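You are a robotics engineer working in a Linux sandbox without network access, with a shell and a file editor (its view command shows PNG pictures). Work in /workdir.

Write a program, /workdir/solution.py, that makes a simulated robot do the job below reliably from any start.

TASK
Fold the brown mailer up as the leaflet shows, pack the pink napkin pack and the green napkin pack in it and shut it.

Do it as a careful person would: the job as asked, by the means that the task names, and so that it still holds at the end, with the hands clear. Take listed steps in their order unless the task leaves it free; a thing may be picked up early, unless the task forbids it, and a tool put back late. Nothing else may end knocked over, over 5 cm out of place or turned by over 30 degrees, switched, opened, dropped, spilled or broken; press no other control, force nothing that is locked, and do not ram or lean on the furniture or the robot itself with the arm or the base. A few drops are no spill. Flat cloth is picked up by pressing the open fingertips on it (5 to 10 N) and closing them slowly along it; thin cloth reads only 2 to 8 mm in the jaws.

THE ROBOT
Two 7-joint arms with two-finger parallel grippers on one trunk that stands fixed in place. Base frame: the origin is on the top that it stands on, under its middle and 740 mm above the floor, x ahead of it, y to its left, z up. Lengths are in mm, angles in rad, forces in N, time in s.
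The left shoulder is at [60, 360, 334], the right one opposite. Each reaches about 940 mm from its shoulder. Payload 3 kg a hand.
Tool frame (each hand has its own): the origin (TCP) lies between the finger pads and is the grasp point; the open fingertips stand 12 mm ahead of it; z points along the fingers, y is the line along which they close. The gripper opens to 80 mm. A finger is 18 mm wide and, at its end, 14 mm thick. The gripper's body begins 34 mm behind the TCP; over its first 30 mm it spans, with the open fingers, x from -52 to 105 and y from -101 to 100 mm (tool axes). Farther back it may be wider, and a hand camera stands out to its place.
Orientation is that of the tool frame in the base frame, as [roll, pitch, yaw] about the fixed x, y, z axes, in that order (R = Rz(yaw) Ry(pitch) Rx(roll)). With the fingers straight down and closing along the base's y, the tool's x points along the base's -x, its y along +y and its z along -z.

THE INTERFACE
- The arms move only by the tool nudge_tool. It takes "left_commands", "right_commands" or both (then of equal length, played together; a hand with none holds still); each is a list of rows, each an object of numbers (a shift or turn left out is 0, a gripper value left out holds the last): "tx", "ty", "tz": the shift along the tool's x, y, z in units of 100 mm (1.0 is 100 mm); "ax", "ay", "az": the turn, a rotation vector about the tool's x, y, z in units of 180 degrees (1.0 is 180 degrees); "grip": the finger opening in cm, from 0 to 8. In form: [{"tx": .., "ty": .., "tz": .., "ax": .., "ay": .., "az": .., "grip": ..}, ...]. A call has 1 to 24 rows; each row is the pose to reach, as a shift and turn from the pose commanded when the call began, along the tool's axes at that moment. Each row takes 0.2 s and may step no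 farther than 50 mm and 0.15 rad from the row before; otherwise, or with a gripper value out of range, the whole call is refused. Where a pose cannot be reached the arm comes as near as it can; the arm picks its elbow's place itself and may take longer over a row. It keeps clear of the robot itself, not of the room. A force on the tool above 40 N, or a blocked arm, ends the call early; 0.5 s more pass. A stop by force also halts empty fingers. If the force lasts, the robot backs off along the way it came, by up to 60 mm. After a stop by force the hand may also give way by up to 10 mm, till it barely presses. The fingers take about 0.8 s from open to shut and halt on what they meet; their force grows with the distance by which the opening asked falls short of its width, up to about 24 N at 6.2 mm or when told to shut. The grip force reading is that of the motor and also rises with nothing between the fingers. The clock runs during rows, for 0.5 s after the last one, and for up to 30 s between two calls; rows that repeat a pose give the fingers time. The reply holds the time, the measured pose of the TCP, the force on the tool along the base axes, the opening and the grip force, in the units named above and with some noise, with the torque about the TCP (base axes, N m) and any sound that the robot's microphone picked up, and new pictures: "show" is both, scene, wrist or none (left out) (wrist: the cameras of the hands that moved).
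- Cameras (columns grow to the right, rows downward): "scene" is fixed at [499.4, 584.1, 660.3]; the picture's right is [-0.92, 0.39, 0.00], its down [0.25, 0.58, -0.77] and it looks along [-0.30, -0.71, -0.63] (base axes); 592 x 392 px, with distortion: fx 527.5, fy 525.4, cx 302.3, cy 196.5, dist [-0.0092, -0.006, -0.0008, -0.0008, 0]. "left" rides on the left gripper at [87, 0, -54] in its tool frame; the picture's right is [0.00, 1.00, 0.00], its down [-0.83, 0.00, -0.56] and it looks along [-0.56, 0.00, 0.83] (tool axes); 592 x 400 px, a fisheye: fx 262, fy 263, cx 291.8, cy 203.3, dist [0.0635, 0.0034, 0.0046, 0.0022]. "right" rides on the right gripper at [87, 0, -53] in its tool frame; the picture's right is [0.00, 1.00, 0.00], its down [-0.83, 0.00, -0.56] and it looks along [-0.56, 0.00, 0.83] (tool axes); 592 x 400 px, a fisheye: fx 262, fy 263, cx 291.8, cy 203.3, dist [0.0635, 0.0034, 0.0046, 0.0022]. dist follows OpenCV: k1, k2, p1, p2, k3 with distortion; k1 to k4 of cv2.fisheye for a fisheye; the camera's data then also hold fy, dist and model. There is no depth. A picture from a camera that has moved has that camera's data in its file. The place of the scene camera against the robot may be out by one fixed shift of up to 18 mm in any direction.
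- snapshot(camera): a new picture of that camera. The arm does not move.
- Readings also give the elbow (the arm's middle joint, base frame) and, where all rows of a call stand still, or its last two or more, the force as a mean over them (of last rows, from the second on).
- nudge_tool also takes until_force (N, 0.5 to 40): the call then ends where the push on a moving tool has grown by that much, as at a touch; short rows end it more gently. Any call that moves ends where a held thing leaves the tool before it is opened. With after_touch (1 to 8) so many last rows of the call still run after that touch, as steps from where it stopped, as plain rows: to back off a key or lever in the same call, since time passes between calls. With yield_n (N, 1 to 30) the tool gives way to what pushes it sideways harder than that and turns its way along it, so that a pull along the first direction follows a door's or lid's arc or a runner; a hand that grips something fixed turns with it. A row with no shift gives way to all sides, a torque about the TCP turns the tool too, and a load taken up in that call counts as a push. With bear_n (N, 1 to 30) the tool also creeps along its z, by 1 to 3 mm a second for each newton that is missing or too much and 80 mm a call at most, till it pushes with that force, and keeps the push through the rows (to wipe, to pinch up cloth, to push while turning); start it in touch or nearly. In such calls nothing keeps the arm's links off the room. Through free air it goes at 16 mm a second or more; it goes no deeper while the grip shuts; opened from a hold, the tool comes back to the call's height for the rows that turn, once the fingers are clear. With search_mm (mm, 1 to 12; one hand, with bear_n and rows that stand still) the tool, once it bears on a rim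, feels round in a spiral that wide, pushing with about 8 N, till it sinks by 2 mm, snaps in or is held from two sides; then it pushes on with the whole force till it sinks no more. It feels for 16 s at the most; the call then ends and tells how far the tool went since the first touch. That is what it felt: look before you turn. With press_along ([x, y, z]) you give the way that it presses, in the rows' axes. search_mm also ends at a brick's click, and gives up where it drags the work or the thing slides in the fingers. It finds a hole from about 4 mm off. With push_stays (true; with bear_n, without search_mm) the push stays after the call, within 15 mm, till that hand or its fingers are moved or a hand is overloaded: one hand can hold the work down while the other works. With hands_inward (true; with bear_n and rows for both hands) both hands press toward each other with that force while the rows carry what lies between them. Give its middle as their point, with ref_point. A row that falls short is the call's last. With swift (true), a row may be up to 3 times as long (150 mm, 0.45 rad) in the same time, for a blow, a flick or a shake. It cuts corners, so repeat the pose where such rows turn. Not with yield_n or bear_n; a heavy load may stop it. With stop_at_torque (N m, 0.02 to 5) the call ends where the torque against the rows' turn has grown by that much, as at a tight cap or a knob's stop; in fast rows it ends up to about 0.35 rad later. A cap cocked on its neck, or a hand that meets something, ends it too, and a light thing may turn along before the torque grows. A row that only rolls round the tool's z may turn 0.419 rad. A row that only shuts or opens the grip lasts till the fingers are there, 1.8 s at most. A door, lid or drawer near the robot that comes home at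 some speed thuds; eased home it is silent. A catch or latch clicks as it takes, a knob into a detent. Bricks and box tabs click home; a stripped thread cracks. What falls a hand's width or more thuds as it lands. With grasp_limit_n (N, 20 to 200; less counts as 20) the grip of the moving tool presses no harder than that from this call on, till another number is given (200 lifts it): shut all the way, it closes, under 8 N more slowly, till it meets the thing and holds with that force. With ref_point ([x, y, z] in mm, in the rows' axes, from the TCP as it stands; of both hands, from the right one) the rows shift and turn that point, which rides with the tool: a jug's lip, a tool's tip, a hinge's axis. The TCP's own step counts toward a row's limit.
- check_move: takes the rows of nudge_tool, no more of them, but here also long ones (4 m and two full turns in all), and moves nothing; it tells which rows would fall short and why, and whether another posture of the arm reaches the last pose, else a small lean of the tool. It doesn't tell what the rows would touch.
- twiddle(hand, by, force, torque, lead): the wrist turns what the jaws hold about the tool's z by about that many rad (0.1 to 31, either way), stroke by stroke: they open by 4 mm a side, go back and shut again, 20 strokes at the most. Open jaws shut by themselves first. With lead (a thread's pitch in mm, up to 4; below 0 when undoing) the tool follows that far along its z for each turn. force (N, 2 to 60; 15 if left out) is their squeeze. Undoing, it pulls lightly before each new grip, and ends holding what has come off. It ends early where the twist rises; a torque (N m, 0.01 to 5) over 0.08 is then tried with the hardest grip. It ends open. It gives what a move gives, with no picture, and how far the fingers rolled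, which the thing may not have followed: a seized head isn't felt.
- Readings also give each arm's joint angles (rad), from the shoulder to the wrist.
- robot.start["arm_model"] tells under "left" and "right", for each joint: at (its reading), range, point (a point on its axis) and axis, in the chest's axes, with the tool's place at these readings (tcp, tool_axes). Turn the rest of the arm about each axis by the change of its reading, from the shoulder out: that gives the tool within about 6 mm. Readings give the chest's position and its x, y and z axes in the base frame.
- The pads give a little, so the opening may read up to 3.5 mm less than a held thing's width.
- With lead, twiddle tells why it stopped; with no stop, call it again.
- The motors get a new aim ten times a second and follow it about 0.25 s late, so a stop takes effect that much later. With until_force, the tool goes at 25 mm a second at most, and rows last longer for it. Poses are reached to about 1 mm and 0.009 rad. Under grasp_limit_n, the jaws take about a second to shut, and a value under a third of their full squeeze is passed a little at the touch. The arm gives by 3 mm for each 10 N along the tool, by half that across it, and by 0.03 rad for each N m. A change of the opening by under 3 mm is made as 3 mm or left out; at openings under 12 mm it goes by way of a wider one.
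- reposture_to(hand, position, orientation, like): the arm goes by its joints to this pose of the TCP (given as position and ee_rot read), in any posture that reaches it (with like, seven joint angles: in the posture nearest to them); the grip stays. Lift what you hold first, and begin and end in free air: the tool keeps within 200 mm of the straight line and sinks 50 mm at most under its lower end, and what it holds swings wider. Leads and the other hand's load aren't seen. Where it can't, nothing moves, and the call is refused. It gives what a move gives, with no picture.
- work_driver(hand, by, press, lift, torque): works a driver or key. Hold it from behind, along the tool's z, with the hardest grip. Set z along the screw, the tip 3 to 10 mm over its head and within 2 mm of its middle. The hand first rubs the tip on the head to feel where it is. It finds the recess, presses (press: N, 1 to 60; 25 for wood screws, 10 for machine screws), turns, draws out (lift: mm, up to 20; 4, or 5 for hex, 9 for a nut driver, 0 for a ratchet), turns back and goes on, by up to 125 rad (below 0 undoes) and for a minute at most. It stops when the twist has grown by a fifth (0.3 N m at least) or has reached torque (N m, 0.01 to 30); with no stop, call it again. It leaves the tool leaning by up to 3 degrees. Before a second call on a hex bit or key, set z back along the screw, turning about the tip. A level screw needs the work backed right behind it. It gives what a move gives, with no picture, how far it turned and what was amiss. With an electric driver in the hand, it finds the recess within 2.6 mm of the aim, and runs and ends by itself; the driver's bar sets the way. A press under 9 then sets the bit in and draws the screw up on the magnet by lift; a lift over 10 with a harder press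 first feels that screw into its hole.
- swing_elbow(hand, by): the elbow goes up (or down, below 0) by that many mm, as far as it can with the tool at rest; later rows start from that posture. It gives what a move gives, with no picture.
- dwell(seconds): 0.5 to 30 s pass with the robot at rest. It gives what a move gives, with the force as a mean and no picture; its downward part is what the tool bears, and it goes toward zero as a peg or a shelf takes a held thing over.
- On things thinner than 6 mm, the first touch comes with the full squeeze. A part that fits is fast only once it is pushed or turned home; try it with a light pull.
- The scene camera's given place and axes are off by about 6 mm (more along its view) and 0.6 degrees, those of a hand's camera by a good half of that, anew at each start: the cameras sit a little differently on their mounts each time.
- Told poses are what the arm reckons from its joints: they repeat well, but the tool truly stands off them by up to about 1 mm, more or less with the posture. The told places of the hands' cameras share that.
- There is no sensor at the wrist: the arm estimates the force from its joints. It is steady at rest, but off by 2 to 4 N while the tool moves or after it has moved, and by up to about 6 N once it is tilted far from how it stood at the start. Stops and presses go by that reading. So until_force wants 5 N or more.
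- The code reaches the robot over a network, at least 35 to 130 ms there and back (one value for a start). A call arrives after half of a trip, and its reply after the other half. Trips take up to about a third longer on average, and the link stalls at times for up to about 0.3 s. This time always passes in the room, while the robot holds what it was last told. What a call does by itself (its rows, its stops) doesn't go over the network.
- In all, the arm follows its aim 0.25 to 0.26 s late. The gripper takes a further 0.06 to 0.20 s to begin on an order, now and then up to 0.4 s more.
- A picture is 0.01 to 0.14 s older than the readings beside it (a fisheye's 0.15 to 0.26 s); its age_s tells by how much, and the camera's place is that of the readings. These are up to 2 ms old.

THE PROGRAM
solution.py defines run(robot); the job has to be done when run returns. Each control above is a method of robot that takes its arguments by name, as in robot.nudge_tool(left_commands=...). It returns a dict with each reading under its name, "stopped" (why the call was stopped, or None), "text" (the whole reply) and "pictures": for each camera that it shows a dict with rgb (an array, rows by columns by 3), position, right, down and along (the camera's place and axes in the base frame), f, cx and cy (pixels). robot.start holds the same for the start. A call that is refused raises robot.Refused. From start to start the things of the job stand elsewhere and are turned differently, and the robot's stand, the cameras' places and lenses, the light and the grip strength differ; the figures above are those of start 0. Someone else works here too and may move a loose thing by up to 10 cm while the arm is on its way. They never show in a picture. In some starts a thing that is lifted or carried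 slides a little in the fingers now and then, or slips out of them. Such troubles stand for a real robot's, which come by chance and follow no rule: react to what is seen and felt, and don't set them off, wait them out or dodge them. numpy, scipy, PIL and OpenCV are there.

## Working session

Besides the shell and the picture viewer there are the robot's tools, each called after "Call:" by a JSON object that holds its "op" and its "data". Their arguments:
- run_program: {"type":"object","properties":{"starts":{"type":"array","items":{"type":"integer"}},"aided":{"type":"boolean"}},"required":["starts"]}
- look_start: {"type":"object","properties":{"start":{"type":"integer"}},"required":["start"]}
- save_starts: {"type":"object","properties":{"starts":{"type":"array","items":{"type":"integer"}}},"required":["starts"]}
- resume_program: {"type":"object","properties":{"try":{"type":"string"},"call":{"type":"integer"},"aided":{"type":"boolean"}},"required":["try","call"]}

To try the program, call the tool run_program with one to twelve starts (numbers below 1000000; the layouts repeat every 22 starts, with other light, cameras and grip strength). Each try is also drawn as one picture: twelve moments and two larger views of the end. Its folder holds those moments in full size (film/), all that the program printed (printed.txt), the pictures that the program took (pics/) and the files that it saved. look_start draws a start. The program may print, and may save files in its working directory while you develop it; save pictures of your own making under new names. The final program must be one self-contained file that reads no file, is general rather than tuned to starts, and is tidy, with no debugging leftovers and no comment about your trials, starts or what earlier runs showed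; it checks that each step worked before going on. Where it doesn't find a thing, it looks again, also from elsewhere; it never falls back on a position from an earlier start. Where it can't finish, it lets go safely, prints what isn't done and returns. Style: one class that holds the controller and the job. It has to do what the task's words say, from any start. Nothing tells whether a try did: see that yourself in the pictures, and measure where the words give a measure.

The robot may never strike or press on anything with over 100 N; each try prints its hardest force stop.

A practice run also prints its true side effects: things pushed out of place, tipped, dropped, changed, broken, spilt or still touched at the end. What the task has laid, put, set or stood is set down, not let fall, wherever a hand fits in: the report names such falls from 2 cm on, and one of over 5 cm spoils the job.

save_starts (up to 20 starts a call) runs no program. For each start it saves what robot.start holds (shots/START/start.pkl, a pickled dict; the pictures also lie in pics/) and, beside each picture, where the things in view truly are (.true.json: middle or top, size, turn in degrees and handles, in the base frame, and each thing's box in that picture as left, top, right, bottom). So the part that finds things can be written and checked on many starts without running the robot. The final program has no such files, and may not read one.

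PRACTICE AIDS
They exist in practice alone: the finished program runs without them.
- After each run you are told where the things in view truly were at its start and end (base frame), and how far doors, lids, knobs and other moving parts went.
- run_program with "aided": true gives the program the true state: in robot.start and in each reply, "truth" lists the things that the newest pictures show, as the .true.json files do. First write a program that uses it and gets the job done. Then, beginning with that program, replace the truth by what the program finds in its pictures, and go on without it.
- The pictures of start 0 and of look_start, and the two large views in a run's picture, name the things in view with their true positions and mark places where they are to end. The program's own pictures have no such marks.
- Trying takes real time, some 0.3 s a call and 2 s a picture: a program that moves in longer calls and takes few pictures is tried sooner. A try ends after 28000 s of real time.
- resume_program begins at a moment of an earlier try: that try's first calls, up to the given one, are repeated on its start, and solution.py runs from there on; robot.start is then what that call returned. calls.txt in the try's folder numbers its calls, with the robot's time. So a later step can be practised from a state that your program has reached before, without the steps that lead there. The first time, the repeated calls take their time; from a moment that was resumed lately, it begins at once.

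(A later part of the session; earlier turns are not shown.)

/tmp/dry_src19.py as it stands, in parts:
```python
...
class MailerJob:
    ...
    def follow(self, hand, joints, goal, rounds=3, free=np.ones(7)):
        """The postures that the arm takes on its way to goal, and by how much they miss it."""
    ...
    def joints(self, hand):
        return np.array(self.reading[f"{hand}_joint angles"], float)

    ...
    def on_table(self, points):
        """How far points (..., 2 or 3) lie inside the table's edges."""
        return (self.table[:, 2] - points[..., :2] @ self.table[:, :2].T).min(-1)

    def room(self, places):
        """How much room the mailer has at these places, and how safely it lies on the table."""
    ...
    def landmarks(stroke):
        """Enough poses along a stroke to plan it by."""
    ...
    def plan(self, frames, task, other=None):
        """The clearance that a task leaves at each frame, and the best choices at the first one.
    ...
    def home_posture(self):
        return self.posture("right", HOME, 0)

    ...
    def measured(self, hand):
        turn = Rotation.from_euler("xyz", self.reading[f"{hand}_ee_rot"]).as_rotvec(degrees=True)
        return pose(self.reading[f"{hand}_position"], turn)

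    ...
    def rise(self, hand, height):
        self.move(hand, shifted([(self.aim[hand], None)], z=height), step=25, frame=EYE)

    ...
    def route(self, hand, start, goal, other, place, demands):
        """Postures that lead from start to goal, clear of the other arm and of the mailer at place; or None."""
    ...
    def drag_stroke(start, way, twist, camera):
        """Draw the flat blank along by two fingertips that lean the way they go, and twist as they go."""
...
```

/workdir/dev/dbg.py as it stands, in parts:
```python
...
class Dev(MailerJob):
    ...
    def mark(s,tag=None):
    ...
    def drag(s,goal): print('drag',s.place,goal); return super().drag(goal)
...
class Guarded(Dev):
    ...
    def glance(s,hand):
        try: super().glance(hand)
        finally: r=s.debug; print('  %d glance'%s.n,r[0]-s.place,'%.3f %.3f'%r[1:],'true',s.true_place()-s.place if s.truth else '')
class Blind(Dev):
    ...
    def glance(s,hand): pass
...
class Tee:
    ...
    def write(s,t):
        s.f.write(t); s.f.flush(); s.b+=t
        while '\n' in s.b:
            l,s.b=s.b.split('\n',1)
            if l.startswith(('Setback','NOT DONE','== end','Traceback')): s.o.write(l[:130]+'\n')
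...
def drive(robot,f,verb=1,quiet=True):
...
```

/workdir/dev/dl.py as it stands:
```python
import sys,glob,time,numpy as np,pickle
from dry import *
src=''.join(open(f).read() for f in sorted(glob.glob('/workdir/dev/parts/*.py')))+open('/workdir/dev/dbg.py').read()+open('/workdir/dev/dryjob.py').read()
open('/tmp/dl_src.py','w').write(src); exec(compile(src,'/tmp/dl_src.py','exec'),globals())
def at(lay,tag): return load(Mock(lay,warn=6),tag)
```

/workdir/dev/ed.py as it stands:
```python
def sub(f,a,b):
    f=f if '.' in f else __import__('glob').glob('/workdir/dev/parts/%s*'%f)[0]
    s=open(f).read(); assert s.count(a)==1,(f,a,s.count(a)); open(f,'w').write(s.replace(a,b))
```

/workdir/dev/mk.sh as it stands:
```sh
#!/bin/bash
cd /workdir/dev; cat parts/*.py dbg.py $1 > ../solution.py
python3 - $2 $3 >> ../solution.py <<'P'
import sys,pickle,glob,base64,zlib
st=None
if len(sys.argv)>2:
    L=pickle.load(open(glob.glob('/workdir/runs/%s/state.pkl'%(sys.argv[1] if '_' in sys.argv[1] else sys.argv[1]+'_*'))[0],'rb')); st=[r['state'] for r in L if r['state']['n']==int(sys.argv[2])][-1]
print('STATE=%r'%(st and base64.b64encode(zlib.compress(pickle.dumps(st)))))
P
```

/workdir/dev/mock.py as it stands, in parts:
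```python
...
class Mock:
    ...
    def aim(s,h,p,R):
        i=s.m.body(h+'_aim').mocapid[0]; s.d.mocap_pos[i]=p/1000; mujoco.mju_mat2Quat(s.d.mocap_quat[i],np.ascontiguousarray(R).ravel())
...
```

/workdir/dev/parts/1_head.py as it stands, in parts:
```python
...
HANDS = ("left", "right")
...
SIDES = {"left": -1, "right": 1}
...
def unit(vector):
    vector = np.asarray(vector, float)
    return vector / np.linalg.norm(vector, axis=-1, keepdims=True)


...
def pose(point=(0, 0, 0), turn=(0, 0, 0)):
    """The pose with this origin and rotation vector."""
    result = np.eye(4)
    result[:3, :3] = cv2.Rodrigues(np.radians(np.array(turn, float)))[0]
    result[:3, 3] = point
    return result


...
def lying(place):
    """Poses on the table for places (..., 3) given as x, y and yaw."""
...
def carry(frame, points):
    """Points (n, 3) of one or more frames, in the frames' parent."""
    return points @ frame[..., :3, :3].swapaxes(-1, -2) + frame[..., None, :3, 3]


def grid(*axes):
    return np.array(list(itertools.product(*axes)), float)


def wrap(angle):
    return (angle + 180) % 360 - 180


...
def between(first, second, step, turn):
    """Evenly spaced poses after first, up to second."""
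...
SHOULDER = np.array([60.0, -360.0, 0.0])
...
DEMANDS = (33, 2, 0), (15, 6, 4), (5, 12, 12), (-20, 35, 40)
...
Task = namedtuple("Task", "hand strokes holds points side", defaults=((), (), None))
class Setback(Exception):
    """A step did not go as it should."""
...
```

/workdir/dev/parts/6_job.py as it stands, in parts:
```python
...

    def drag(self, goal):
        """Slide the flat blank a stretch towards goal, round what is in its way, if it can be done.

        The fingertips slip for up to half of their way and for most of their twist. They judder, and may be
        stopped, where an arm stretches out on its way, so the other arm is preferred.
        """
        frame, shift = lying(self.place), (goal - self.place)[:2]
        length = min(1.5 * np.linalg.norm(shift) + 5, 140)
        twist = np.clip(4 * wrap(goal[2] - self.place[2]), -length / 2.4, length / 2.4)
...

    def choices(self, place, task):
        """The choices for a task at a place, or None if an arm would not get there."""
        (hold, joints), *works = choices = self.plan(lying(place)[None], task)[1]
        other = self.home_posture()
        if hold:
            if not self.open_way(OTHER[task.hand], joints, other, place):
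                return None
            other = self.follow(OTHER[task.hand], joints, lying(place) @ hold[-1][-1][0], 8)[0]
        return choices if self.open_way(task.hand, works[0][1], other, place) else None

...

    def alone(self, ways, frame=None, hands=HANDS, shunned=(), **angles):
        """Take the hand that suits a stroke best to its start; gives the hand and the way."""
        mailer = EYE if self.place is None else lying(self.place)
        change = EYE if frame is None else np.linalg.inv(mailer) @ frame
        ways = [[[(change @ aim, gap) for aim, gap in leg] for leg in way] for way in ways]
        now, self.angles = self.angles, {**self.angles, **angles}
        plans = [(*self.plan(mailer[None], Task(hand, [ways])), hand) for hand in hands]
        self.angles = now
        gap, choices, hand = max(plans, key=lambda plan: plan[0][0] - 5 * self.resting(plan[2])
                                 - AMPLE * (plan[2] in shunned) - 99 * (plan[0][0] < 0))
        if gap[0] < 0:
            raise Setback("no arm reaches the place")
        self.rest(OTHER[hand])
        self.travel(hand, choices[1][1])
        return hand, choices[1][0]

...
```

```bash
cd /workdir/dev; cat > t45.py <<'E'
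from dl import *
np.set_printoptions(precision=2)
np.random.seed(0)
j=at(19,'rtfw')
al=j.alone
def alone(ways,*a,**k):
    h,w=al(ways,*a,**k); q=j.joints(h); print(q)
    for T in lying(j.place)@j.landmarks(w):
        q,miss=j.follow(h,q,T); print('  plan',T[:3,3],q,'%.1f'%miss)
    q=j.joints(h); P=lying(j.place)@j.landmarks(w)
    for A,B in zip(P,P[1:]):
        for T in between(A,B,5,2): q,miss=j.follow(h,q,T,1)
        print('  fine',T[:3,3],q,'%.1f'%miss)
    return h,w
j.alone=alone
mv=j.move
def move(hand,leg,*a,**k):
    try: mv(hand,leg,*a,**k)
    finally: print('  real',j.aim[hand][:3,3],j.joints(hand))
j.move=move
try: j.drag(np.array([410,-420,-81.]))
except Setback as e: print(e)
E
OMP_NUM_THREADS=1 python3 t45.py | cut -c1-150; grep -n -A14 "^def ik" kin.py | cut -c1-220; grep -n "ik(" mock.py | cut -c1-260; tail -n 8 /tmp/d19.txt | cut -c1-150
```

```text
drag [ 14. 196. -96.] [ 410. -420.  -81.]
  alone alone right  [0.54, 0.49, 0.7, 2.32, -1.25, 0.24, 0.95] gap 22 {'shunned': ['left']}
[ 0.54  0.49  0.7   2.32 -1.25  0.24  0.95]
  plan [165.28 174.43 105.28] [ 0.53  0.49  0.7   2.32 -1.25  0.24  0.95] 0.0
  plan [165.28 174.43  64.28] [ 0.65  0.59  0.56  2.26 -1.44  0.21  1.12] 0.0
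  plan [165.28 174.43  23.28] [ 0.73  0.69  0.48  2.18 -1.63  0.19  1.29] 0.0
  plan [176.98 141.02  15.28] [ 0.68  0.69  0.43  2.22 -1.71  0.06  1.06] 0.0
  plan [188.67 107.87  15.28] [ 0.68  0.65  0.33  2.32 -1.52 -0.09  0.57] 0.1
  plan [200.27  74.97  15.28] [ 0.33  0.7   0.58  2.44 -1.24  0.02 -0.12] 0.1
  plan [211.74  42.3   15.28] [ 0.02  0.79  0.78  2.51 -1.16  0.2  -0.58] 0.0
  plan [211.74  42.3   60.28] [-0.15  0.72  0.99  2.58 -1.    0.28 -0.68] 0.0
  plan [211.74  42.3  105.28] [-0.35  0.68  1.23  2.63 -0.87  0.38 -0.76] 0.0
  fine [165.28 174.43  64.28] [ 0.64  0.59  0.58  2.26 -1.45  0.21  1.12] 0.1
  fine [165.28 174.43  23.28] [ 0.7   0.7   0.51  2.18 -1.64  0.21  1.28] 0.0
  fine [176.98 141.02  15.28] [ 0.64  0.7   0.46  2.22 -1.72  0.08  1.05] 0.1
  fine [188.67 107.87  15.28] [ 0.6   0.67  0.41  2.31 -1.56 -0.04  0.58] 0.1
  fine [200.27  74.97  15.28] [ 0.29  0.72  0.61  2.44 -1.29  0.05 -0.08] 0.3
  fine [211.74  42.3   15.28] [ 0.01  0.8   0.8   2.5  -1.18  0.21 -0.57] 0.2
  fine [211.74  42.3   60.28] [-0.17  0.74  1.    2.58 -1.03  0.3  -0.66] 0.1
  fine [211.74  42.3  105.28] [-0.36  0.71  1.23  2.62 -0.91  0.4  -0.73] 0.1
  real [165.28 174.43  23.28] [ 0.71  0.7   0.49  2.18 -1.64  0.2   1.28]
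  real [165.28 174.43  15.28] [ 0.72  0.72  0.49  2.16 -1.67  0.2   1.31]
      !! {'right q6': -0.58}
  real [260.44  -2.11  13.77] [ 0.87  0.71 -0.12  2.1  -2.3  -0.58  0.58]
      !! {'right q6': -0.58, 'right short': 17.0, 'right q5': -2.86}
  real [250.74  -7.45  93.16] [ 0.49  0.54  0.39  2.13 -2.86 -0.58  1.17]
the right hand fell short of its aim
30:def ik(h,q,p,R,n=30):
31-    q=np.array(q,float)
32-    for it in range(n):
33-        F=fk(h,q); e=np.r_[(p-F[8][:3,3])/1000,logR(R@F[8][:3,:3].T)]
34-        if np.abs(e).max()<1e-5: break
35-        J=jac(h,F); free=np.ones(7)
36-        for k in range(3):
37-            Jf=J*free; dq=Jf.T@np.linalg.solve(Jf@Jf.T+1e-5*np.eye(6),e)
38-            bad=((q+dq>HI)&(q>=HI-1e-6))|((q+dq<LO)&(q<=LO+1e-6))
39-            if not bad.any(): break
40-            free[bad]=0
41-        q=np.clip(q+dq*min(1,.3/np.abs(dq).max()),LO,HI)
42-    return q,np.linalg.norm(e[:3])*1000,np.linalg.norm(e[3:])
43-def cyl(c,ax,r,a,b,n=12,ch=0):
44-    ax=np.array(ax,float); ax/=np.linalg.norm(ax); u=np.cross(ax,[.3,.5,.8]); u/=np.linalg.norm(u); v=np.cross(ax,u)
181:        s.q[h],e,r=ik(h,s.q[h],p,R); s.links(h)
216:        h=hand; p=np.array(position,float); R=Rot.from_euler('xyz',orientation).as_matrix(); q0=s.q[h]; q1,e,r=ik(h,q0 if like is None else like,p,R,200)
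drag [ 198.8 -313.3  -86.7] [ 395.  -400.   -71.7]
  alone drag right [ 24.2 134.9  15.3] [0.03, -0.16, 0.0, 2.95, 0.5, 0.62, 0.5] gap 33 {'shunned': ['right']}
drag [ 276.3 -346.4  -77.2] [ 395.  -420.   -77.2]
  alone drag right [-26.6  83.   15.3] [0.12, -0.09, 0.0, 2.86, 0.35, 0.68, 0.37] gap 33 {'shunned': ['left', 'right']}
drag [ 349.9 -392.1  -77.2] [ 395.  -420.   -77.2]
  alone drag right [-14.9  34.9  15.3] [-0.08, -0.02, 0.0, 2.76, 0.24, 0.72, 0.27] gap 33 {'shunned': ['left', 'right']}
prepared right side right [ 392.9 -417.3  -76.6] hold [1] way [2] cpu47 gap 31
== raising the back wall: call 230 t388 cpu57
```

```bash
cd /workdir/dev; python3 - <<'E'
from ed import sub
sub('6','for aim, gap in draw], step=8)','for aim, gap in draw], step=8, frame=frame)')
sub('6','length = min(1.5 * np.linalg.norm(shift) + 5, 140)','length = min(1.5 * np.linalg.norm(shift) + 5, 160)')
sub('6','"raising the front wall", self.raise_front)','"raising the front wall", self.raise_front, attempts=6)')
E
cat > x12.py <<'E'
def run(robot):
    Dev.GUARD=False
    def f(j):
        u=j.until
        def until(done,what,*a,**k):
            if 'ears' in what: j.mark(what); raise Setback('(stop)')
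            u(done,what,*a,**k)
        j.__class__.until=lambda s,done,what,*a,**k: (s.mark(what),(_ for _ in ()).throw(Setback('(stop)'))) if 'ears' in what else Dev.until(s,done,what,*a,**k)
        j.run()
    drive(robot,f)
E
(OMP_NUM_THREADS=1 timeout 170 python3 -u dry.py 19 from=rtfw to=back > /tmp/d19.txt 2>&1 &) ; OMP_NUM_THREADS=1 timeout 170 python3 -u dry.py 20 from=rtfw to=back > /tmp/d20.txt 2>&1; sleep 12; cat /tmp/d19.txt /tmp/d20.txt | grep -v "^drag" | cut -c1-120; ./mk.sh x12.py
```

```text
== laying the pink pack aside: call 38 t0 cpu1
== laying the green pack aside: call 38 t0 cpu1
== raising the front wall: call 38 t0 cpu1
  alone drag right [  0.1 150.2  15.3] [0.55, 0.5, 0.7, 2.31, -1.25, 0.25, 0.96] gap 18 {'shunned': ['left']}
  alone drag right [-83.9 168.   15.3] [1.38, 0.41, 0.0, 2.27, 0.7, 0.17, -1.0] gap 30 {'shunned': ['left']}
  alone drag right [-83.5 175.8  15.3] [1.36, 0.27, 0.0, 2.5, 1.07, 0.06, 1.94] gap 32 {'shunned': ['left']}
Setback (raising the front wall): the left arm finds no free way.
== laying the green pack aside: call 41 t0 cpu1
== laying the pink pack aside: call 41 t0 cpu1
== raising the front wall: call 41 t0 cpu1
  alone drag left [  4.5 170.4  15.3] [0.51, 0.57, 0.7, 2.18, -1.24, 0.38, 1.17] gap 32 {'shunned': ['right']}
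  alone drag left [ 43.6 175.4  15.3] [1.35, 0.37, 0.0, 2.34, 0.8, 0.15, -1.09] gap 33 {'shunned': ['right']}
  alone drag left [ 42.8 160.3  15.3] [1.28, 0.18, 0.0, 2.57, 1.08, 0.26, 1.37] gap 33 {'shunned': ['right']}
  alone drag left [37.7 87.5 15.3] [1.22, -0.04, -0.0, 2.85, 1.08, 0.36, 0.99] gap 33 {'shunned': ['right']}
  alone drag left [37.5 87.1 15.3] [0.89, -0.1, 0.0, 2.91, 0.91, 0.44, 0.84] gap 33 {'shunned': ['right']}
  alone drag left [37.4 87.1 15.3] [0.55, -0.08, 0.0, 2.87, 0.71, 0.54, 0.71] gap 33 {'shunned': ['right']}
  alone drag left [37.3 26.9 15.3] [0.28, -0.13, 0.0, 2.93, 0.57, 0.6, 0.57] gap 33 {'shunned': ['right']}
  alone drag left [14.5 -8.2 15.3] [-0.06, -0.06, 0.0, 2.83, 0.39, 0.67, 0.42] gap 33 {'shunned': ['left', 'right']}
prepared left side left [ 409.8  399.9 -103.7] hold [1] way [2] cpu35 gap 32
== raising the back wall: call 149 t201 cpu36
NOT DONE (stop)
== end: call 149 t201 cpu36
real 36
```

```bash
cd /workdir/dev; tail -n 14 /tmp/d19.txt | cut -c1-150; cat > t45.py <<'E'
from dl import *
np.set_printoptions(precision=2)
j=at(19,'rtfw')
for place,head in [((50,-100,-86),(0,-1)),((50,-150,-86),(0,-1)),((55,-200,-86),(.3,-1)),((60,-240,-86),(.9,-.4))]:
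  j.place=np.array(place,float); fr=lying(j.place); print(place,j.room(j.place[None]))
  for length in (160,90):
    way=length*unit(head)@fr[:2,:2]
    for y in (110,170,215):
      starts=grid((0,-40,40),[y],[0])-(*0.3*way,0)
      ways=[j.drag_stroke(s[:2],way,0,c) for s in starts for c in (-1,1)]
      o=[]
      for h in HANDS:
        g,ch=j.plan(fr[None],Task(h,[ways])); o.append('%s %.0f %s'%(h,g[0],g[0]>0 and j.route(h,j.home_posture(),ch[1][1],j.home_posture(),j.place,DEMANDS[:3]) is not None))
      print('  ',length,y,o)
E
OMP_NUM_THREADS=1 python3 t45.py | cut -c1-150
```

```text
  alone drag right [-83.9 168.   15.3] [1.38, 0.41, 0.0, 2.27, 0.7, 0.17, -1.0] gap 30 {'shunned': ['left']}
drag [ 58.9  11.5 -86. ] [ 440. -420.  -86.]
  alone drag right [-83.5 175.8  15.3] [1.36, 0.27, 0.0, 2.5, 1.07, 0.06, 1.94] gap 32 {'shunned': ['left']}
drag [ 53.9 -84.4 -86. ] [ 440. -420.  -86.]
Setback (raising the front wall): the left arm finds no free way.
drag [ 54.3 -84.3 -85.5] [ 440.  -420.   -85.5]
  alone drag left [-83.9 170.4  15.3] [0.04, 0.3, 1.1, 2.53, -0.5, 0.88, 0.06] gap 23 {'shunned': ['left']}
drag [  61.7 -179.9  -85.3] [ 440.  -420.   -85.3]
  alone drag right [-80.4 152.9  15.3] [1.83, -0.18, -0.7, 2.99, 1.14, 0.18, 1.1] gap 1 {'shunned': ['left']}
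      !! {'right q4': 3.03}
drag [ 106.5 -263.5  -85.4] [ 440.  -420.   -85.4]
  alone drag left [-61.8 131.9  15.3] [1.21, 0.54, 0.0, 1.9, 0.29, 0.98, 0.57] gap 18 {'shunned': []}
drag [ 193.7 -305.1  -86.4] [ 395.  -400.   -71.4]
  alone drag right [-19.6 130.1  15.3] [-0.78, -0.34, 1.1, 2.94, 1.0, 0.77, 0.36] gap 31 {'shunned': ['right']}
(50, -100, -86) [30.]
   160 110 ['left -36 False', 'right -27 False']
   160 170 ['left -2 False', 'right -18 False']
   160 215 ['left -2 False', 'right -4 False']
   90 110 ['left -4 False', 'right -2 False']
   90 170 ['left 32 True', 'right 13 True']
   90 215 ['left -2 False', 'right -3 False']
(50, -150, -86) [34.]
   160 110 ['left -81 False', 'right -65 False']
   160 170 ['left -31 False', 'right -24 False']
   160 215 ['left -2 False', 'right -29 False']
   90 110 ['left -37 False', 'right -31 False']
   90 170 ['left -3 False', 'right 0 True']
   90 215 ['left 11 True', 'right -6 False']
(55, -200, -86) [32.]
   160 110 ['left -36 False', 'right -91 False']
   160 170 ['left -5 False', 'right -53 False']
   160 215 ['left -2 False', 'right -7 False']
   90 110 ['left -40 False', 'right -89 False']
   90 170 ['left 16 True', 'right -48 False']
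   90 215 ['left 7 True', 'right -10 False']
(60, -240, -86) [41.18]
   160 110 ['left 5 True', 'right -74 False']
   160 170 ['left 20 True', 'right -20 False']
   160 215 ['left 17 True', 'right -8 False']
   90 110 ['left 8 True', 'right -64 False']
   90 170 ['left 27 True', 'right -11 False']
   90 215 ['left 25 True', 'right 1 True']
```

```bash
cd /workdir/dev; python3 - <<'E'
s=open('parts/6_job.py').read()
a=s.index('    def drag(self, goal):'); b=s.index('    def choices(self')
s=s[:a]+'''    def heading(self, goal):
        """The direction nearest to that of goal in which the flat blank has room to slide, or None."""
        shift = (goal - self.place) * (1, 1, 0)
        headings = lying(grid([0], [0], sorted(range(-75, 76, 15), key=abs)))[:, :3, :3] @ unit(shift)
        ahead = self.place + np.linspace(0, min(np.linalg.norm(shift), 140), 5)[:, None, None] * headings
        free = self.room(ahead).min(0) > min(*self.room(np.array([self.place, goal])), 30) - 5
        return headings[free.argmax(), :2] if free.any() else None

    def drag(self, goal):
        """Slide the flat blank a stretch towards goal; tells whether an arm could.

        The fingertips slip for up to half of their way and for most of their twist. They judder, and may be
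        stopped, where an arm stretches out on its way, so the other arm is preferred.
        """
        frame, heading = lying(self.place), self.heading(goal)
        if heading is None:
            return False
        stretched = [hand for hand in HANDS if unit(self.place[:2] - SHOULDER[:2] * (1, SIDES[hand])) @ heading > 0.6]
        for longest in (160, 80):
            length = min(1.5 * np.linalg.norm((goal - self.place)[:2]) + 5, longest)
            twist = np.clip(4 * wrap(goal[2] - self.place[2]), -length / 2.5, length / 2.5)
            way = length * heading @ frame[:2, :2]
            starts = grid((0, -40, 40), (0, 50, 110, 170, 200), [0]) - (*0.3 * way, 0)
            starts = starts[self.on_table(carry(frame, starts + (*way, 0))) > 25]
            ways = [self.drag_stroke(start[:2], way, twist, camera) for start in starts for camera in (-1, 1)]
            with suppress(Setback):
                hand, (above, near, down, draw, _) = self.alone(ways, shunned=stretched, least=longest / 10 - 8)
                break
        else:
            return False
        self.glance(hand)
        self.move(hand, above + near, step=25)
        self.move(hand, down, step=1.5)
        eased = pose((0, 0, (self.measured(hand) - self.aim[hand])[2, 3] - 1.5))
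        self.place = self.place + (*(0.6 * length * heading), twist / 6)
        with suppress(Setback):
            self.move(hand, [(eased @ aim, gap) for aim, gap in draw], step=8, frame=frame)
        self.rise(hand, 90)
        return True

'''+s[b:]
s=s.replace('hands=HANDS, shunned=(), **angles):','hands=HANDS, shunned=(), least=0, **angles):').replace('- 99 * (plan[0][0] < 0))\n        if gap[0] < 0:','- 99 * (plan[0][0] < least))\n        if gap[0] < least:')
open('parts/6_job.py','w').write(s)
E
grep -n -A14 "def alone" parts/6_job.py; ./mk.sh x12.py;  (OMP_NUM_THREADS=1 timeout 900 python3 -u dry.py 19 from=rtfw > /tmp/d19.txt 2>&1 &) ; sleep 75;  cat /tmp/d19.txt | cut -c1-120
```

```text
257:    def alone(self, ways, frame=None, hands=HANDS, shunned=(), least=0, **angles):
258-        """Take the hand that suits a stroke best to its start; gives the hand and the way."""
259-        mailer = EYE if self.place is None else lying(self.place)
260-        change = EYE if frame is None else np.linalg.inv(mailer) @ frame
261-        ways = [[[(change @ aim, gap) for aim, gap in leg] for leg in way] for way in ways]
262-        now, self.angles = self.angles, {**self.angles, **angles}
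263-        plans = [(*self.plan(mailer[None], Task(hand, [ways])), hand) for hand in hands]
264-        self.angles = now
265-        gap, choices, hand = max(plans, key=lambda plan: plan[0][0] - 5 * self.resting(plan[2])
266-                                 - AMPLE * (plan[2] in shunned) - 99 * (plan[0][0] < least))
267-        if gap[0] < least:
268-            raise Setback("no arm reaches the place")
269-        self.rest(OTHER[hand])
270-        self.travel(hand, choices[1][1])
271-        return hand, choices[1][0]
== laying the pink pack aside: call 38 t0 cpu1
== laying the green pack aside: call 38 t0 cpu1
== raising the front wall: call 38 t0 cpu1
drag [ 14. 196. -96.] [ 410. -420.  -81.]
  alone drag right [  0.1 150.2  15.3] [0.55, 0.5, 0.7, 2.31, -1.25, 0.25, 0.96] gap 18 {'shunned': ['left'], 'least': 8
drag [ 45.  105.  -85.6] [ 440.  -420.   -85.6]
  alone drag right [-83.9 168.   15.3] [1.38, 0.41, 0.0, 2.27, 0.7, 0.17, -1.0] gap 30 {'shunned': ['left'], 'least': 8.
drag [ 58.9  11.5 -86. ] [ 440. -420.  -86.]
  alone drag right [-83.5 175.8  15.3] [1.36, 0.27, 0.0, 2.5, 1.07, 0.06, 1.94] gap 32 {'shunned': ['left'], 'least': 8.
drag [ 53.9 -84.4 -86. ] [ 440. -420.  -86.]
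  alone drag right [-59.9 170.   15.3] [1.31, 0.06, 0.0, 2.75, 1.55, 0.11, 1.28] gap 32 {'shunned': ['left'], 'least': 0
drag [  57.6 -132.2  -85.5] [ 440.  -420.   -85.5]
  alone drag left [-83.8 167.3  15.3] [0.09, 0.52, 1.1, 2.36, -0.64, 1.01, 0.26] gap 10 {'shunned': ['left'], 'least': 8
drag [  71.8 -227.1  -85.3] [ 440.  -420.   -85.3]
  alone drag left [-23.5 132.9  15.3] [0.93, 0.55, 0.35, 1.94, 0.08, 0.94, 0.72] gap 28 {'shunned': [], 'least': 8.0}
drag [ 157.2 -270.2  -85.4] [ 440.  -420.   -85.4]
  alone drag right [ 16.4 163.   15.3] [-0.08, -0.15, 0.35, 2.92, 0.46, 0.68, 0.33] gap 32 {'shunned': [], 'least': 8.0}
drag [ 242.3 -316.   -86.4] [ 395.  -400.   -71.4]
drag [ 242.3 -316.   -86.4] [ 440.  -420.   -86.4]
  alone drag right [-22.9 132.5  15.3] [0.17, -0.02, 0.0, 2.78, 0.33, 0.7, 0.37] gap 33 {'shunned': ['left', 'right'], '
drag [ 327.9 -359.8  -86.7] [ 440.  -420.   -86.7]
  alone drag right [-23.   12.6  15.3] [0.02, -0.12, 0.0, 2.89, 0.27, 0.69, 0.28] gap 33 {'shunned': ['left', 'right'], 
```

Call:
{"op": "run_program", "data": {"starts": [19,20,3], "aided": true}}

```text
start 19: the program ran to its end; ended at 421 s after 189 calls; force stops 0; side effects: none; picture: runs/064_start19/film.png
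truly, at the start (base frame, mm): brown mailer middle [14.0, 196.0, 2.0], turned -96.0 degrees; pink napkin pack middle [77.0, 591.0, 8.0], turned 104.0 degrees; brown mailer inside top [18.0, 196.0, 3.0], turned -96.0 degrees; green napkin pack middle [101.0, -89.0, 8.0], turned 155.0 degrees; mailer leaflet middle [460.0, 88.0, 133.0], turned -92.0 degrees; brown mailer tuck flap middle [271.0, 168.0, 2.0], turned to -0.0 degrees (shut 90.0, open 0.0); brown mailer right lid wing middle [178.0, 69.0, 2.0], turned to 0.0 degrees (shut 90.0, open 0.0); brown mailer lid middle [188.0, 177.0, 2.0], turned to -0.0 degrees (shut 90.0, open 0.0); brown mailer left lid wing middle [201.0, 285.0, 2.0], turned to 0.0 degrees (shut 90.0, open 0.0)
truly, at the end (base frame, mm): brown mailer middle [110.0, -229.0, 2.0], turned -70.0 degrees; pink napkin pack middle [77.0, 591.0, 8.0], turned 104.0 degrees; brown mailer inside top [113.0, -228.0, 3.0], turned -70.0 degrees; green napkin pack middle [418.0, 421.0, 8.0], turned -31.0 degrees; brown mailer front wall middle [27.0, -260.0, 2.0], turned to 0.0 degrees (shut 90.0, open 0.0); brown mailer left outer wall middle [66.0, -109.0, 2.0], turned to 0.0 degrees (shut 90.0, open 0.0); brown mailer back wall middle [193.0, -199.0, 2.0], turned to -0.0 degrees (shut 90.0, open 0.0); brown mailer left front ear middle [-14.0, -146.0, 2.0], turned to 0.1 degrees (shut 90.0, open 0.0); brown mailer left wall top middle [54.0, -78.0, 2.0], turned to 0.0 degrees (shut 90.0, open 0.0); brown mailer left back ear middle [150.0, -86.0, 2.0], turned to 0.3 degrees (shut 90.0, open 0.0); brown mailer right outer wall middle [154.0, -350.0, 2.0], turned to 0.0 degrees (shut 90.0, open 0.0); brown mailer left inner wall middle [43.0, -48.0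, 2.0], turned to 0.0 degrees (shut 90.0, open 0.0); brown mailer right front ear middle [69.0, -373.0, 2.0], turned to 0.0 degrees (shut 90.0, open 0.0); brown mailer right back ear middle [233.0, -313.0, 2.0], turned to 0.2 degrees (shut 90.0, open 0.0); brown mailer right wall top middle [165.0, -380.0, 2.0], turned to 0.0 degrees (shut 90.0, open 0.0); brown mailer lid middle [274.0, -169.0, 2.0], turned to 0.0 degrees (shut 90.0, open 0.0)
truly, parts that move: brown mailer tuck flap turns from 90 (shut) to 0 (open) degrees: -0 at the start, -0 to 0.2 on the way, 0.2 at the end; brown mailer right lid wing turns from 90 (shut) to 0 (open) degrees: 0 at the start, 0 to 0.3 on the way, 0.3 at the end; brown mailer lid turns from 90 (shut) to 0 (open) degrees: -0 at the start, -0 to -0 on the way, 0 at the end; brown mailer left lid wing turns from 90 (shut) to 0 (open) degrees: 0 at the start, 0 to 0.6 on the way, 0.3 at the end; brown mailer left back ear turns from 90 (shut) to 0 (open) degrees: 0 at the start, 0 to 0.3 on the way, 0.3 at the end; brown mailer back wall turns from 90 (shut) to 0 (open) degrees: -0 at the start, -0 to -0 on the way, -0 at the end; brown mailer right back ear turns from 90 (shut) to 0 (open) degrees: 0 at the start, 0 to 0.2 on the way, 0.2 at the end; brown mailer right inner wall turns from 90 (shut) to 0 (open) degrees: 0 at the start, 0 to 0 on the way, 0 at the end
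Setback (raising the front wall): the mailer does not look as it should.
Setback (raising the front wall): there is no place where the arms can do the next step.
Setback (raising the front wall): there is no place where the arms can do the next step.
Setback (raising the front wall): there is no place where the arms can do the next step.
Setback (raising the front wall): there is no place where the arms can do the next step.
Setback (raising the front wall): there is no place where the arms can do the next step.
NOT DONE raising the front wall did not work
== end: call 189 t421 cpu95

start 20: the program ran to its end; ended at 841 s after 431 calls; force stops 5, the hardest at 40 N; side effects: none; picture: runs/064_start20/film.png
truly, at the start (base frame, mm): brown mailer middle [57.0, -189.0, 2.0], turned -93.0 degrees; pink napkin pack middle [8.0, 134.0, 8.0], turned -28.0 degrees; brown mailer inside top [61.0, -189.0, 3.0], turned -93.0 degrees; green napkin pack middle [181.0, -534.0, 8.0], turned 34.0 degrees; mailer leaflet middle [475.0, -311.0, 133.0], turned -100.0 degrees; brown mailer tuck flap middle [315.0, -204.0, 2.0], turned to -0.0 degrees (shut 90.0, open 0.0); brown mailer left lid wing middle [240.0, -91.0, 2.0], turned to 0.0 degrees (shut 90.0, open 0.0)
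truly, at the end (base frame, mm): brown mailer middle [468.0, 321.0, 2.0], turned 176.0 degrees; pink napkin pack middle [594.0, -48.0, 8.0], turned -70.0 degrees; brown mailer inside top [468.0, 317.0, 3.0], turned 176.0 degrees; green napkin pack middle [181.0, -534.0, 8.0], turned 34.0 degrees; brown mailer front wall middle [474.0, 402.0, 20.0], turned to 38.9 degrees (shut 90.0, open 0.0); brown mailer right front ear middle [353.0, 410.0, 19.0], turned to 0.2 degrees (shut 90.0, open 0.0); brown mailer left front ear middle [594.0, 393.0, 19.0], turned to 0.0 degrees (shut 90.0, open 0.0); brown mailer right outer wall middle [340.0, 330.0, 2.0], turned to -0.0 degrees (shut 90.0, open 0.0); brown mailer back wall middle [461.0, 232.0, 2.0], turned to 0.0 degrees (shut 90.0, open 0.0); brown mailer left outer wall middle [595.0, 312.0, 2.0], turned to 0.0 degrees (shut 90.0, open 0.0); brown mailer right wall top middle [307.0, 332.0, 2.0], turned to 0.7 degrees (shut 90.0, open 0.0); brown mailer right back ear middle [341.0, 243.0, 2.0], turned to 1.0 degrees (shut 90.0, open 0.0); brown mailer left wall top middle [628.0, 309.0, 2.0], turned to -0.0 degrees (shut 90.0, open 0.0); brown mailer right inner wall middle [275.0, 335.0, 2.0], turned to -0.0 degrees (shut 90.0, open 0.0); brown mailer left back ear middle [582.0, 225.0, 2.0], turned to 0.2 degrees (shut 90.0, open 0.0); brown mailer left inner wall middle [660.0, 307.0, 2.0], turned to -0.0 degrees (shut 90.0, open 0.0)
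truly, parts that move: brown mailer tuck flap turns from 90 (shut) to 0 (open) degrees: -0 at the start, -0 to 0.3 on the way, 0.2 at the end; brown mailer left lid wing turns from 90 (shut) to 0 (open) degrees: 0 at the start, 0 to 0.2 on the way, 0.2 at the end; brown mailer lid turns from 90 (shut) to 0 (open) degrees: -0 at the start, -0 to -0 on the way, -0 at the end; brown mailer left back ear turns from 90 (shut) to 0 (open) degrees: 0 at the start, 0 to 0.2 on the way, 0.2 at the end; brown mailer back wall turns from 90 (shut) to 0 (open) degrees: -0 at the start, -0 to 0.1 on the way, 0 at the end; brown mailer right lid wing turns from 90 (shut) to 0 (open) degrees: 0 at the start, 0 to 1.4 on the way, 1.1 at the end; brown mailer right back ear turns from 90 (shut) to 0 (open) degrees: 0 at the start, 0 to 1.3 on the way, 1 at the end; brown mailer left inner wall turns from 90 (shut) to 0 (open) degrees: 0 at the start, 0 to 0 on the way, -0 at the end
NOT DONE raising the front wall did not work
== end: call 431 t841 cpu122

start 3: the program ran to its end; ended at 399 s after 176 calls; force stops 0; side effects: none; picture: runs/064_start3/film.png
truly, at the start (base frame, mm): brown mailer middle [165.0, 172.0, 2.0], turned 96.0 degrees; pink napkin pack middle [28.0, -138.0, 8.0], turned -63.0 degrees; brown mailer inside top [161.0, 172.0, 3.0], turned 96.0 degrees; green napkin pack middle [198.0, 529.0, 8.0], turned 50.0 degrees; brown mailer left front ear middle [263.0, 61.0, 2.0], turned to -0.0 degrees (shut 90.0, open 0.0); brown mailer front wall middle [252.0, 181.0, 2.0], turned to 0.0 degrees (shut 90.0, open 0.0); brown mailer left inner wall middle [184.0, -20.0, 2.0], turned to 0.0 degrees (shut 90.0, open 0.0); brown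 mailer left wall top middle [181.0, 12.0, 2.0], turned to 0.0 degrees (shut 90.0, open 0.0); brown mailer left outer wall middle [177.0, 45.0, 2.0], turned to -0.0 degrees (shut 90.0, open 0.0)
truly, at the end (base frame, mm): brown mailer middle [214.0, -99.0, 2.0], turned -90.0 degrees; pink napkin pack middle [161.0, 680.0, 8.0], turned -30.0 degrees; brown mailer inside top [218.0, -99.0, 3.0], turned -90.0 degrees; green napkin pack middle [198.0, 529.0, 8.0], turned 50.0 degrees; brown mailer tuck flap middle [260.0, -99.0, 200.0], turned to 1.2 degrees (shut 90.0, open 0.0); brown mailer left lid wing middle [269.0, 10.0, 119.0], turned to 0.3 degrees (shut 90.0, open 0.0); brown mailer lid middle [269.0, -99.0, 118.0], turned to 7.9 degrees (shut 90.0, open 0.0); brown mailer left front ear middle [149.0, 23.0, 29.0], turned to -1.0 degrees (shut 90.0, open 0.0); brown mailer left back ear middle [280.0, 21.0, 30.0], turned to -12.9 degrees (shut 90.0, open 0.0); brown mailer right lid wing middle [268.0, -208.0, 119.0], turned to 0.1 degrees (shut 90.0, open 0.0); brown mailer left outer wall middle [214.0, 29.0, 2.0], turned to 0.0 degrees (shut 90.0, open 0.0); brown mailer left wall top middle [215.0, 62.0, 2.0], turned to -0.5 degrees (shut 90.0, open 0.0); brown mailer front wall middle [149.0, -98.0, 30.0], turned to 78.0 degrees (shut 90.0, open 0.0); brown mailer left inner wall middle [215.0, 94.0, 2.0], turned to 0.4 degrees (shut 90.0, open 0.0); brown mailer back wall middle [274.0, -99.0, 31.0], turned to 88.0 degrees (shut 90.0, open 0.0); brown mailer right front ear middle [148.0, -219.0, 29.0], turned to -1.0 degrees (shut 90.0, open 0.0)
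truly, parts that move: brown mailer left front ear turns from 90 (shut) to 0 (open) degrees: -0 at the start, -3.3 to -0 on the way, -1 at the end; brown mailer front wall turns from 90 (shut) to 0 (open) degrees: 0 at the start, 0 to 136.1 on the way, 78 at the end; brown mailer left inner wall turns from 90 (shut) to 0 (open) degrees: 0 at the start, 0 to 0.9 on the way, 0.4 at the end; brown mailer left wall top turns from 90 (shut) to 0 (open) degrees: 0 at the start, -0.6 to 0.4 on the way, -0.5 at the end; brown mailer left outer wall turns from 90 (shut) to 0 (open) degrees: -0 at the start, -1.2 to 0.1 on the way, 0 at the end; brown mailer right inner wall turns from 90 (shut) to 0 (open) degrees: 0 at the start, 0 to 0 on the way, 0 at the end; brown mailer right wall top turns from 90 (shut) to 0 (open) degrees: 0 at the start, 0 to 0 on the way, 0 at the end; brown mailer right front ear turns from 90 (shut) to 0 (open) degrees: -0 at the start, -3.3 to -0 on the way, -1 at the end
NOT DONE (stop)
== end: call 176 t399 cpu58
```

```bash
cd /workdir/runs; cut -c1-150 064_start19/log.txt | grep -v "^ *[0-9]* \(rise\|down\|above\)\|posture" | head -70; echo; cut -c1-170 064_start20/log.txt | grep -v "^ *[0-9]* \(rise\|down\|above\)\|posture\|glance\|alone" | head -120
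```

```text
  36 pack pink [ 76.  591.2 104.4] err [-1.   0.2  0.4] z 8.0 tilt 0
  36 pack green [100.8 -88.2 155.2] err [-0.2  0.8  0.2] z 8.0 tilt 0
36 survey [ 14.2 195.2 -96. ] err [-0.7 -0.3 -0. ]  
table [[-0.002, 1.0, 844.112], [-1.0, -0.002, 96.913], [0.002, -1.0, 446.938], [1.0, 0.002, 645.538]]
== laying the pink pack aside: call 36 t54 cpu5
== laying the green pack aside: call 36 t54 cpu5
pick left green [100.8 -88.2 155.2] [ 1.3  0.3  0.   2.3  0.4  0.9 -2.6] lean 25
  46 pack green [ 97.4 -89.3 155. ] err [-3.6 -0.3  0. ] z 8.0 tilt 0
47 pick M-1-0-0  |l F2,2,0 w79.9
49 pick M-1-0-0  |l F4,1,1 w51.1
50 pick M-1-0-0  |l F2,1,1 w51.1
set down [420. 420. 330.]
58 set_down M-1-0-0  |l F-2,-1,-2 w51.1
59 set_down M-1-0-0  |l F-0,1,-0 w51.1
60 set_down M-1-0-0  |l F0,-0,-1 w79.9
  63 pack green [420.9 420.7 149.4] err [ 2.9 -0.3  0.4] z 8.0 tilt 0
== raising the front wall: call 63 t105 cpu9
drag [ 14.2 195.2 -96. ] [ 410. -420.  -81.]
  alone drag right [  0.1 150.2  15.3] [0.56, 0.49, 0.68, 2.31, -1.24, 0.24, 0.97] gap 14 {'shunned': ['left'], 'least': 8.0}
  74 glance [ 2.9  2.3 -0. ] 0.001 0.000 true [-0.2  0.8 -0. ]
75 drag M-1-0-0  |r F-1,0,-0 w79.9
77 drag M+15+7-10  |r F-4,-1,4 w79.9 e2
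Setback (raising the front wall): the mailer does not look as it should.
79 free M+15+7-10  |r F-1,-0,1 w79.9
92 find[0.008] [ 51.3  89.7 -95.5] err [ 0.7  0.8 -0.5]  
drag [ 51.3  89.7 -95.5] [ 410.  -420.   -80.5]
  alone drag left [-44.5 171.3  15.3] [1.0, -0.14, 0.04, 2.94, -0.64, 0.56, -0.64] gap 33 {'shunned': ['left'], 'least': 8.0}
  98 glance [3.2 0.1 0.2] 0.002 0.000 true [ 0.7 -0.7 -0.5]
99 drag M+1+1-0  |l F1,2,-0 w79.9
101 drag M+25+8-3  |l F-2,2,8 w79.9 e2
107 find[0.009] [ 44.7 -28.2 -88.6] err [ 0.8  0.3 -0.4]  
drag [ 44.7 -28.2 -88.6] [ 410.  -400.   -73.6]
  alone drag left [-84.5 169.4  15.3] [0.8, -0.01, 0.38, 2.77, -0.46, 0.65, -0.52] gap 32 {'shunned': ['left'], 'least': 8.0}
  111 glance [2.8 0.1 0.2] 0.001 0.000 true [ 0.3 -0.8 -0.4]
112 drag M+1+0-0  |l F1,2,-1 w79.9
114 drag M-8+13-7  |l F-0,1,5 w79.9
125 find[0.003] [  57.2 -113.3  -86.1] err [ 0.5 -2.2  0.1] low=0+95 lwt=0+12 BAD
drag [  57.2 -113.3  -86.1] [ 395.  -400.   -71.1]
  alone drag left [ 2.8 85.5 15.3] [0.34, 0.72, 1.1, 2.16, -0.72, 1.15, -2.71] gap 20 {'shunned': ['left'], 'least': 8.0}
  135 glance [-2.6 -0.2 -0.4] 0.019 0.019 true [-2.2 -0.7  0.1]
136 drag M+1-2+0  |l F1,2,0 w79.9
138 drag M+35-11+6  |l F-0,1,9 w79.9 e2
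149 find[0.001] [ 111.4 -228.3  -69.6] err [ 0.2 -1.6 -0.4] lfe=0+25 BAD
drag [ 111.4 -228.3  -69.6] [ 380.  -420.   -69.6]
drag [ 111.4 -228.3  -69.6] [ 410.  -400.   -69.6]
drag [ 111.4 -228.3  -69.6] [ 440.  -420.   -69.6]
drag [ 111.4 -228.3  -69.6] [ 470.  -400.   -69.6]
drag [ 111.4 -228.3  -69.6] [ 365.  -400.   -54.6]
drag [ 111.4 -228.3  -69.6] [ 395.  -380.   -54.6]
drag [ 111.4 -228.3  -69.6] [ 410.  -420.   -54.6]
drag [ 111.4 -228.3  -69.6] [ 440.  -380.   -69.6]
Setback (raising the front wall): there is no place where the arms can do the next step.
157 find[0.001] [ 111.1 -228.6  -69.6] err [-0.  -1.2 -0.4] lfe=0+24 BAD
drag [ 111.1 -228.6  -69.6] [ 380.  -420.   -69.6]
drag [ 111.1 -228.6  -69.6] [ 410.  -400.   -69.6]
drag [ 111.1 -228.6  -69.6] [ 440.  -420.   -69.6]
drag [ 111.1 -228.6  -69.6] [ 470.  -400.   -69.6]
drag [ 111.1 -228.6  -69.6] [ 365.  -400.   -54.6]
drag [ 111.1 -228.6  -69.6] [ 395.  -380.   -54.6]
drag [ 111.1 -228.6  -69.6] [ 410.  -420.   -54.6]
drag [ 111.1 -228.6  -69.6] [ 440.  -380.   -69.6]
Setback (raising the front wall): there is no place where the arms can do the next step.
165 find[0.001] [ 111.4 -228.6  -69.6] err [-0.1 -1.4 -0.4] lfe=0+24 BAD
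drag [ 111.4 -228.6  -69.6] [ 380.  -420.   -69.6]
drag [ 111.4 -228.6  -69.6] [ 410.  -400.   -69.6]
drag [ 111.4 -228.6  -69.6] [ 440.  -420.   -69.6]
drag [ 111.4 -228.6  -69.6] [ 470.  -400.   -69.6]
drag [ 111.4 -228.6  -69.6] [ 365.  -400.   -54.6]
drag [ 111.4 -228.6  -69.6] [ 395.  -380.   -54.6]
drag [ 111.4 -228.6  -69.6] [ 410.  -420.   -54.6]

  36 pack pink [  6.7 134.7 152.1] err [-1.3  0.7  0.1] z 8.0 tilt 0
  36 pack green [ 180.1 -531.    34.2] err [-0.9  3.   0.2] z 8.0 tilt 0
36 survey [  55.3 -187.   -93.6] err [1.9 1.8 0.6]  
table [[-1.0, 0.002, 98.935], [-0.002, -1.0, 842.093], [1.0, -0.002, 641.517], [0.002, 1.0, 446.412]]
== laying the green pack aside: call 36 t52 cpu5
== laying the pink pack aside: call 36 t52 cpu5
pick left pink [  6.7 134.7 152.1] [ 2.2 -0.1  0.1  3.  -0.7  0.9 -0.3] lean 42
  48 pack pink [ 10.  132.5 151.5] err [ 2.  -1.5 -0.5] z 8.0 tilt 0
49 pick M+2+2+1  |l F0,-1,2 w79.9
51 pick M+2+2+1  |l F1,-1,2 w50.5
52 pick M+2+2+1  |l F1,-1,0 w50.5
set down [580. -40.  90.]
58 set_down M+2+2+1  |l F-0,-0,2 w50.5
59 set_down M+2+2+1  |l F1,-1,2 w50.5
60 set_down M+2+2+1  |l F1,-1,3 w79.5
  63 pack pink [593.4 -50.8 109.1] err [-0.6 -2.8 -0.9] z 8.0 tilt 0
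== raising the front wall: call 63 t132 cpu52
drag [  55.3 -187.   -93.6] [440.  420.  -93.6]
71 drag M+2+2+1  |l F-0,0,2 w59.7
73 drag M+6+10+8  |l F2,-1,5 w59.7 e2
82 find[0.002] [  91.6 -101.1  -86.6] err [1.  2.3 0.6]  
drag [  91.6 -101.1  -86.6] [ 410.   400.  -101.6]
93 drag M+1+2+1  |l F1,-0,2 w79.5
95 drag M-2+10+12  |l F1,1,5 w79.5 e2
101 find[0.002] [130.8  -9.1 -85.1] err [-0.1  0.2  0.1]  
drag [130.8  -9.1 -85.1] [ 410.   420.  -100.1]
107 drag M-0+0+0  |l F0,0,1 w79.5
109 drag M+7+1+5  |l F0,1,5 w79.5 e2
114 find[0.001] [183.4  63.3 -90.2] err [-0.7  0.6  0.2]  
drag [183.4  63.3 -90.2] [ 410.   400.  -105.2]
120 drag M-1+1+0  |l F-0,-0,2 w79.5
122 drag M-11+8+3  |l F2,-1,9 w79.5 e2
127 find[0.001] [246.7 151.3 -97.2] err [-0.8  0.2  0.2]  
drag [246.7 151.3 -97.2] [425.  420.  -97.2]
132 drag M-1+0+0  |l F0,-0,2 w59.7
134 drag M+29-8+1  |l F1,-2,6 w59.7 e2
139 find[0.001] [288.2 203.7 -96.7] err [-0.3 -0.2  0.7]  
drag [288.2 203.7 -96.7] [425.  420.  -96.7]
144 drag M-0-0+1  |l F-1,0,1 w59.7
146 drag M+49-21+1  |l F-1,-1,2 w59.7
151 find[0.001] [313.2 238.8 -96.7] err [-0.3  0.8  0.7]  
drag [313.2 238.8 -96.7] [425.  420.  -96.7]
157 drag M-0+1+1  |l F-1,-0,1 w59.7
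159 drag M+76-34-0  |l F-0,-0,0 w59.7
164 find[0.001] [320.5 248.8 -96.8] err [-0.2  0.5 -0.2]  
drag [320.5 248.8 -96.8] [425.  420.  -96.8]
169 drag M-0+0-0  |l F-2,1,0 w59.7
171 drag M+68-30-0  |l F-0,-0,1 w59.7
176 find[0.001] [332.9 266.8 -96.8] err [-0.2  0.1 -0.2]  
drag [332.9 266.8 -96.8] [425.  420.  -96.8]
182 drag M-0+0-0  |l F-1,-1,0 w59.7
184 drag M+35-12-0  |l F1,0,5 w59.7 e2
189 find[0.001] [365.4 315.3 -97.3] err [-0.8  0.6  0.3]  
drag [365.4 315.3 -97.3] [425.  420.  -97.3]
194 drag M-1+1+0  |l F-1,0,0 w59.7
196 drag M+88-36+0  |l F-2,0,2 w59.7
201 find[0.001] [365.7 316.1 -97.4] err [0.1 0.3 0.4]  
drag [365.7 316.1 -97.4] [425.  420.  -97.4]
206 drag M+0+0+0  |l F-0,-1,2 w59.7
208 drag M+76-30-1  |l F-1,-0,2 w59.7
213 find[0.001] [373.8 332.1 -98. ] err [ 4.   0.7 -0. ]  BAD
drag [373.8 332.1 -98. ] [410. 420. -98.]
219 drag M+4+1-0  |l F0,0,1 w59.7
221 drag M-14+9+5  |l F3,-1,8 w59.7 e2
226 find[0.001] [417.3 426.5 -93.1] err [-0.5  0.7  0.1]  
prepared left side left [417.3 426.5 -93.1] hold [1] way [2] cpu57 gap 11
236 take_hold M-1+1+0  |r F-0,1,0 w79.9
237 close M-1+1+0  |r F-1,2,-2 w79.9
238 steadied M-2+1+0  |r F3,1,8 w79.9 e6
241 fold M-2+1+0  |l F-0,-1,2 w53.5
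242 fold M-2+30-12 fw=64 |l F-4,-3,1 w54.1 e2
243 fold M-2+40-16 fw=55 |l F-0,-2,-1 w53.8
245 away M-2+41-17 fw=32 |l F0,-1,0 w53.5
249 leave_hold M-1+39-17  |r F-1,1,-2 w79.9
250 leave_hold M-1+39-17  |r F-0,2,-0 w79.9
259 find[0.0] [ 456.5  424.2 -109.9] err [-0.6 -0.7 -0.1]  
prepared left side left [ 456.5  424.2 -109.9] hold [1] way [2] cpu0 gap 32
269 take_hold M-1-1-0  |r F-1,1,0 w79.9 e2
270 close M-1-1-0  |r F-0,3,0 w79.9
271 steadied M-2-0-0  |r F-0,2,10 w79.9 e7
274 fold M-1+0-0 fw=24 |l F1,-1,-0 w53.5
275 fold M-3+28-11 fw=65 |l F-3,-3,0 w54.1 e2
276 fold M-1+36-14 fw=61 |l F-2,-3,2 w53.8
278 away M-2+36-14 fw=36 |l F0,-0,1 w53.5
281 leave_hold M-1+34-14  |r F-1,0,0 w79.9
282 leave_hold M-1+34-14  |r F0,1,-2 w79.9
290 find[0.0] [ 488.3  411.6 -124.3] err [-1.5 -0.2  0.3]  
prepared left side left [ 488.3  411.6 -124.3] hold [1] way [2] cpu0 gap 33
300 take_hold M-2-0+0  |r F-0,-0,-0 w79.9
301 close M-2-0+0  |r F-0,0,0 w79.9
302 steadied M-2+1+0  |r F3,-0,11 w79.9 e6
305 fold M-0+10-3 fw=21 |l F0,-2,2 w53.8
306 fold M-0+30-12 fw=63 |l F-1,-3,1 w53.8
307 fold M+0+36-14 fw=61 |l F-1,-4,0 w53.8 e2
309 away M+0+36-14 fw=35 |l F0,-0,1 w53.5
312 leave_hold M+1+35-14  |r F-1,1,0 w79.9
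313 leave_hold M+1+35-14  |r F-1,1,-1 w79.9
322 find[0.0] [ 515.7  389.9 -137.9] err [-1.7  0.  -0.1]  
prepared left side left [ 515.7  389.9 -137.9] hold [1] way [2] cpu0 gap 33
332 take_hold M-2+0-0  |r F-0,1,1 w79.9
333 close M-2+0-0  |r F0,1,0 w79.9
334 steadied M-2+0-0  |r F3,2,10 w79.9 e7
337 fold M-2+1-0 fw=26 |l F1,-0,1 w53.5
338 fold M-5+30-11 fw=65 |l F-1,-3,2 w54.1
339 fold M-4+36-14 fw=61 |l F-1,-3,1 w53.8
341 away M-4+36-14 fw=37 |l F0,-1,1 w53.5
344 leave_hold M-3+36-14  |r F1,-0,0 w79.9
345 leave_hold M-3+36-14  |r F0,3,-0 w79.9
354 find[0.0] [ 540.7  364.4 -152.2] err [-1.4  0.1  0.2]  
prepared left side left [ 540.7  364.4 -152.2] hold [1] way [2] cpu0 gap 32
364 take_hold M-1+0+0  |r F-1,2,-2 w79.9
365 close M-1+0+0  |r F-0,1,-2 w79.9
366 steadied M-2-1+0  |r F-0,1,8 w79.9 e6
369 fold M+0+12-4 fw=19 |l F-0,1,2 w53.8
370 fold M-0+30-12 fw=63 |l F-0,-1,1 w53.8
371 fold M-1+36-14 fw=61 |l F-0,-1,1 w53.8
373 away M-1+36-14 fw=37 |l F1,-1,1 w53.5
376 leave_hold M+0+35-14  |r F0,2,-1 w79.9
377 leave_hold M+0+35-14  |r F-3,1,-1 w79.9
386 find[0.0] [ 556.3  331.4 -166.3] err [-1.1 -1.3  0.3]  
```

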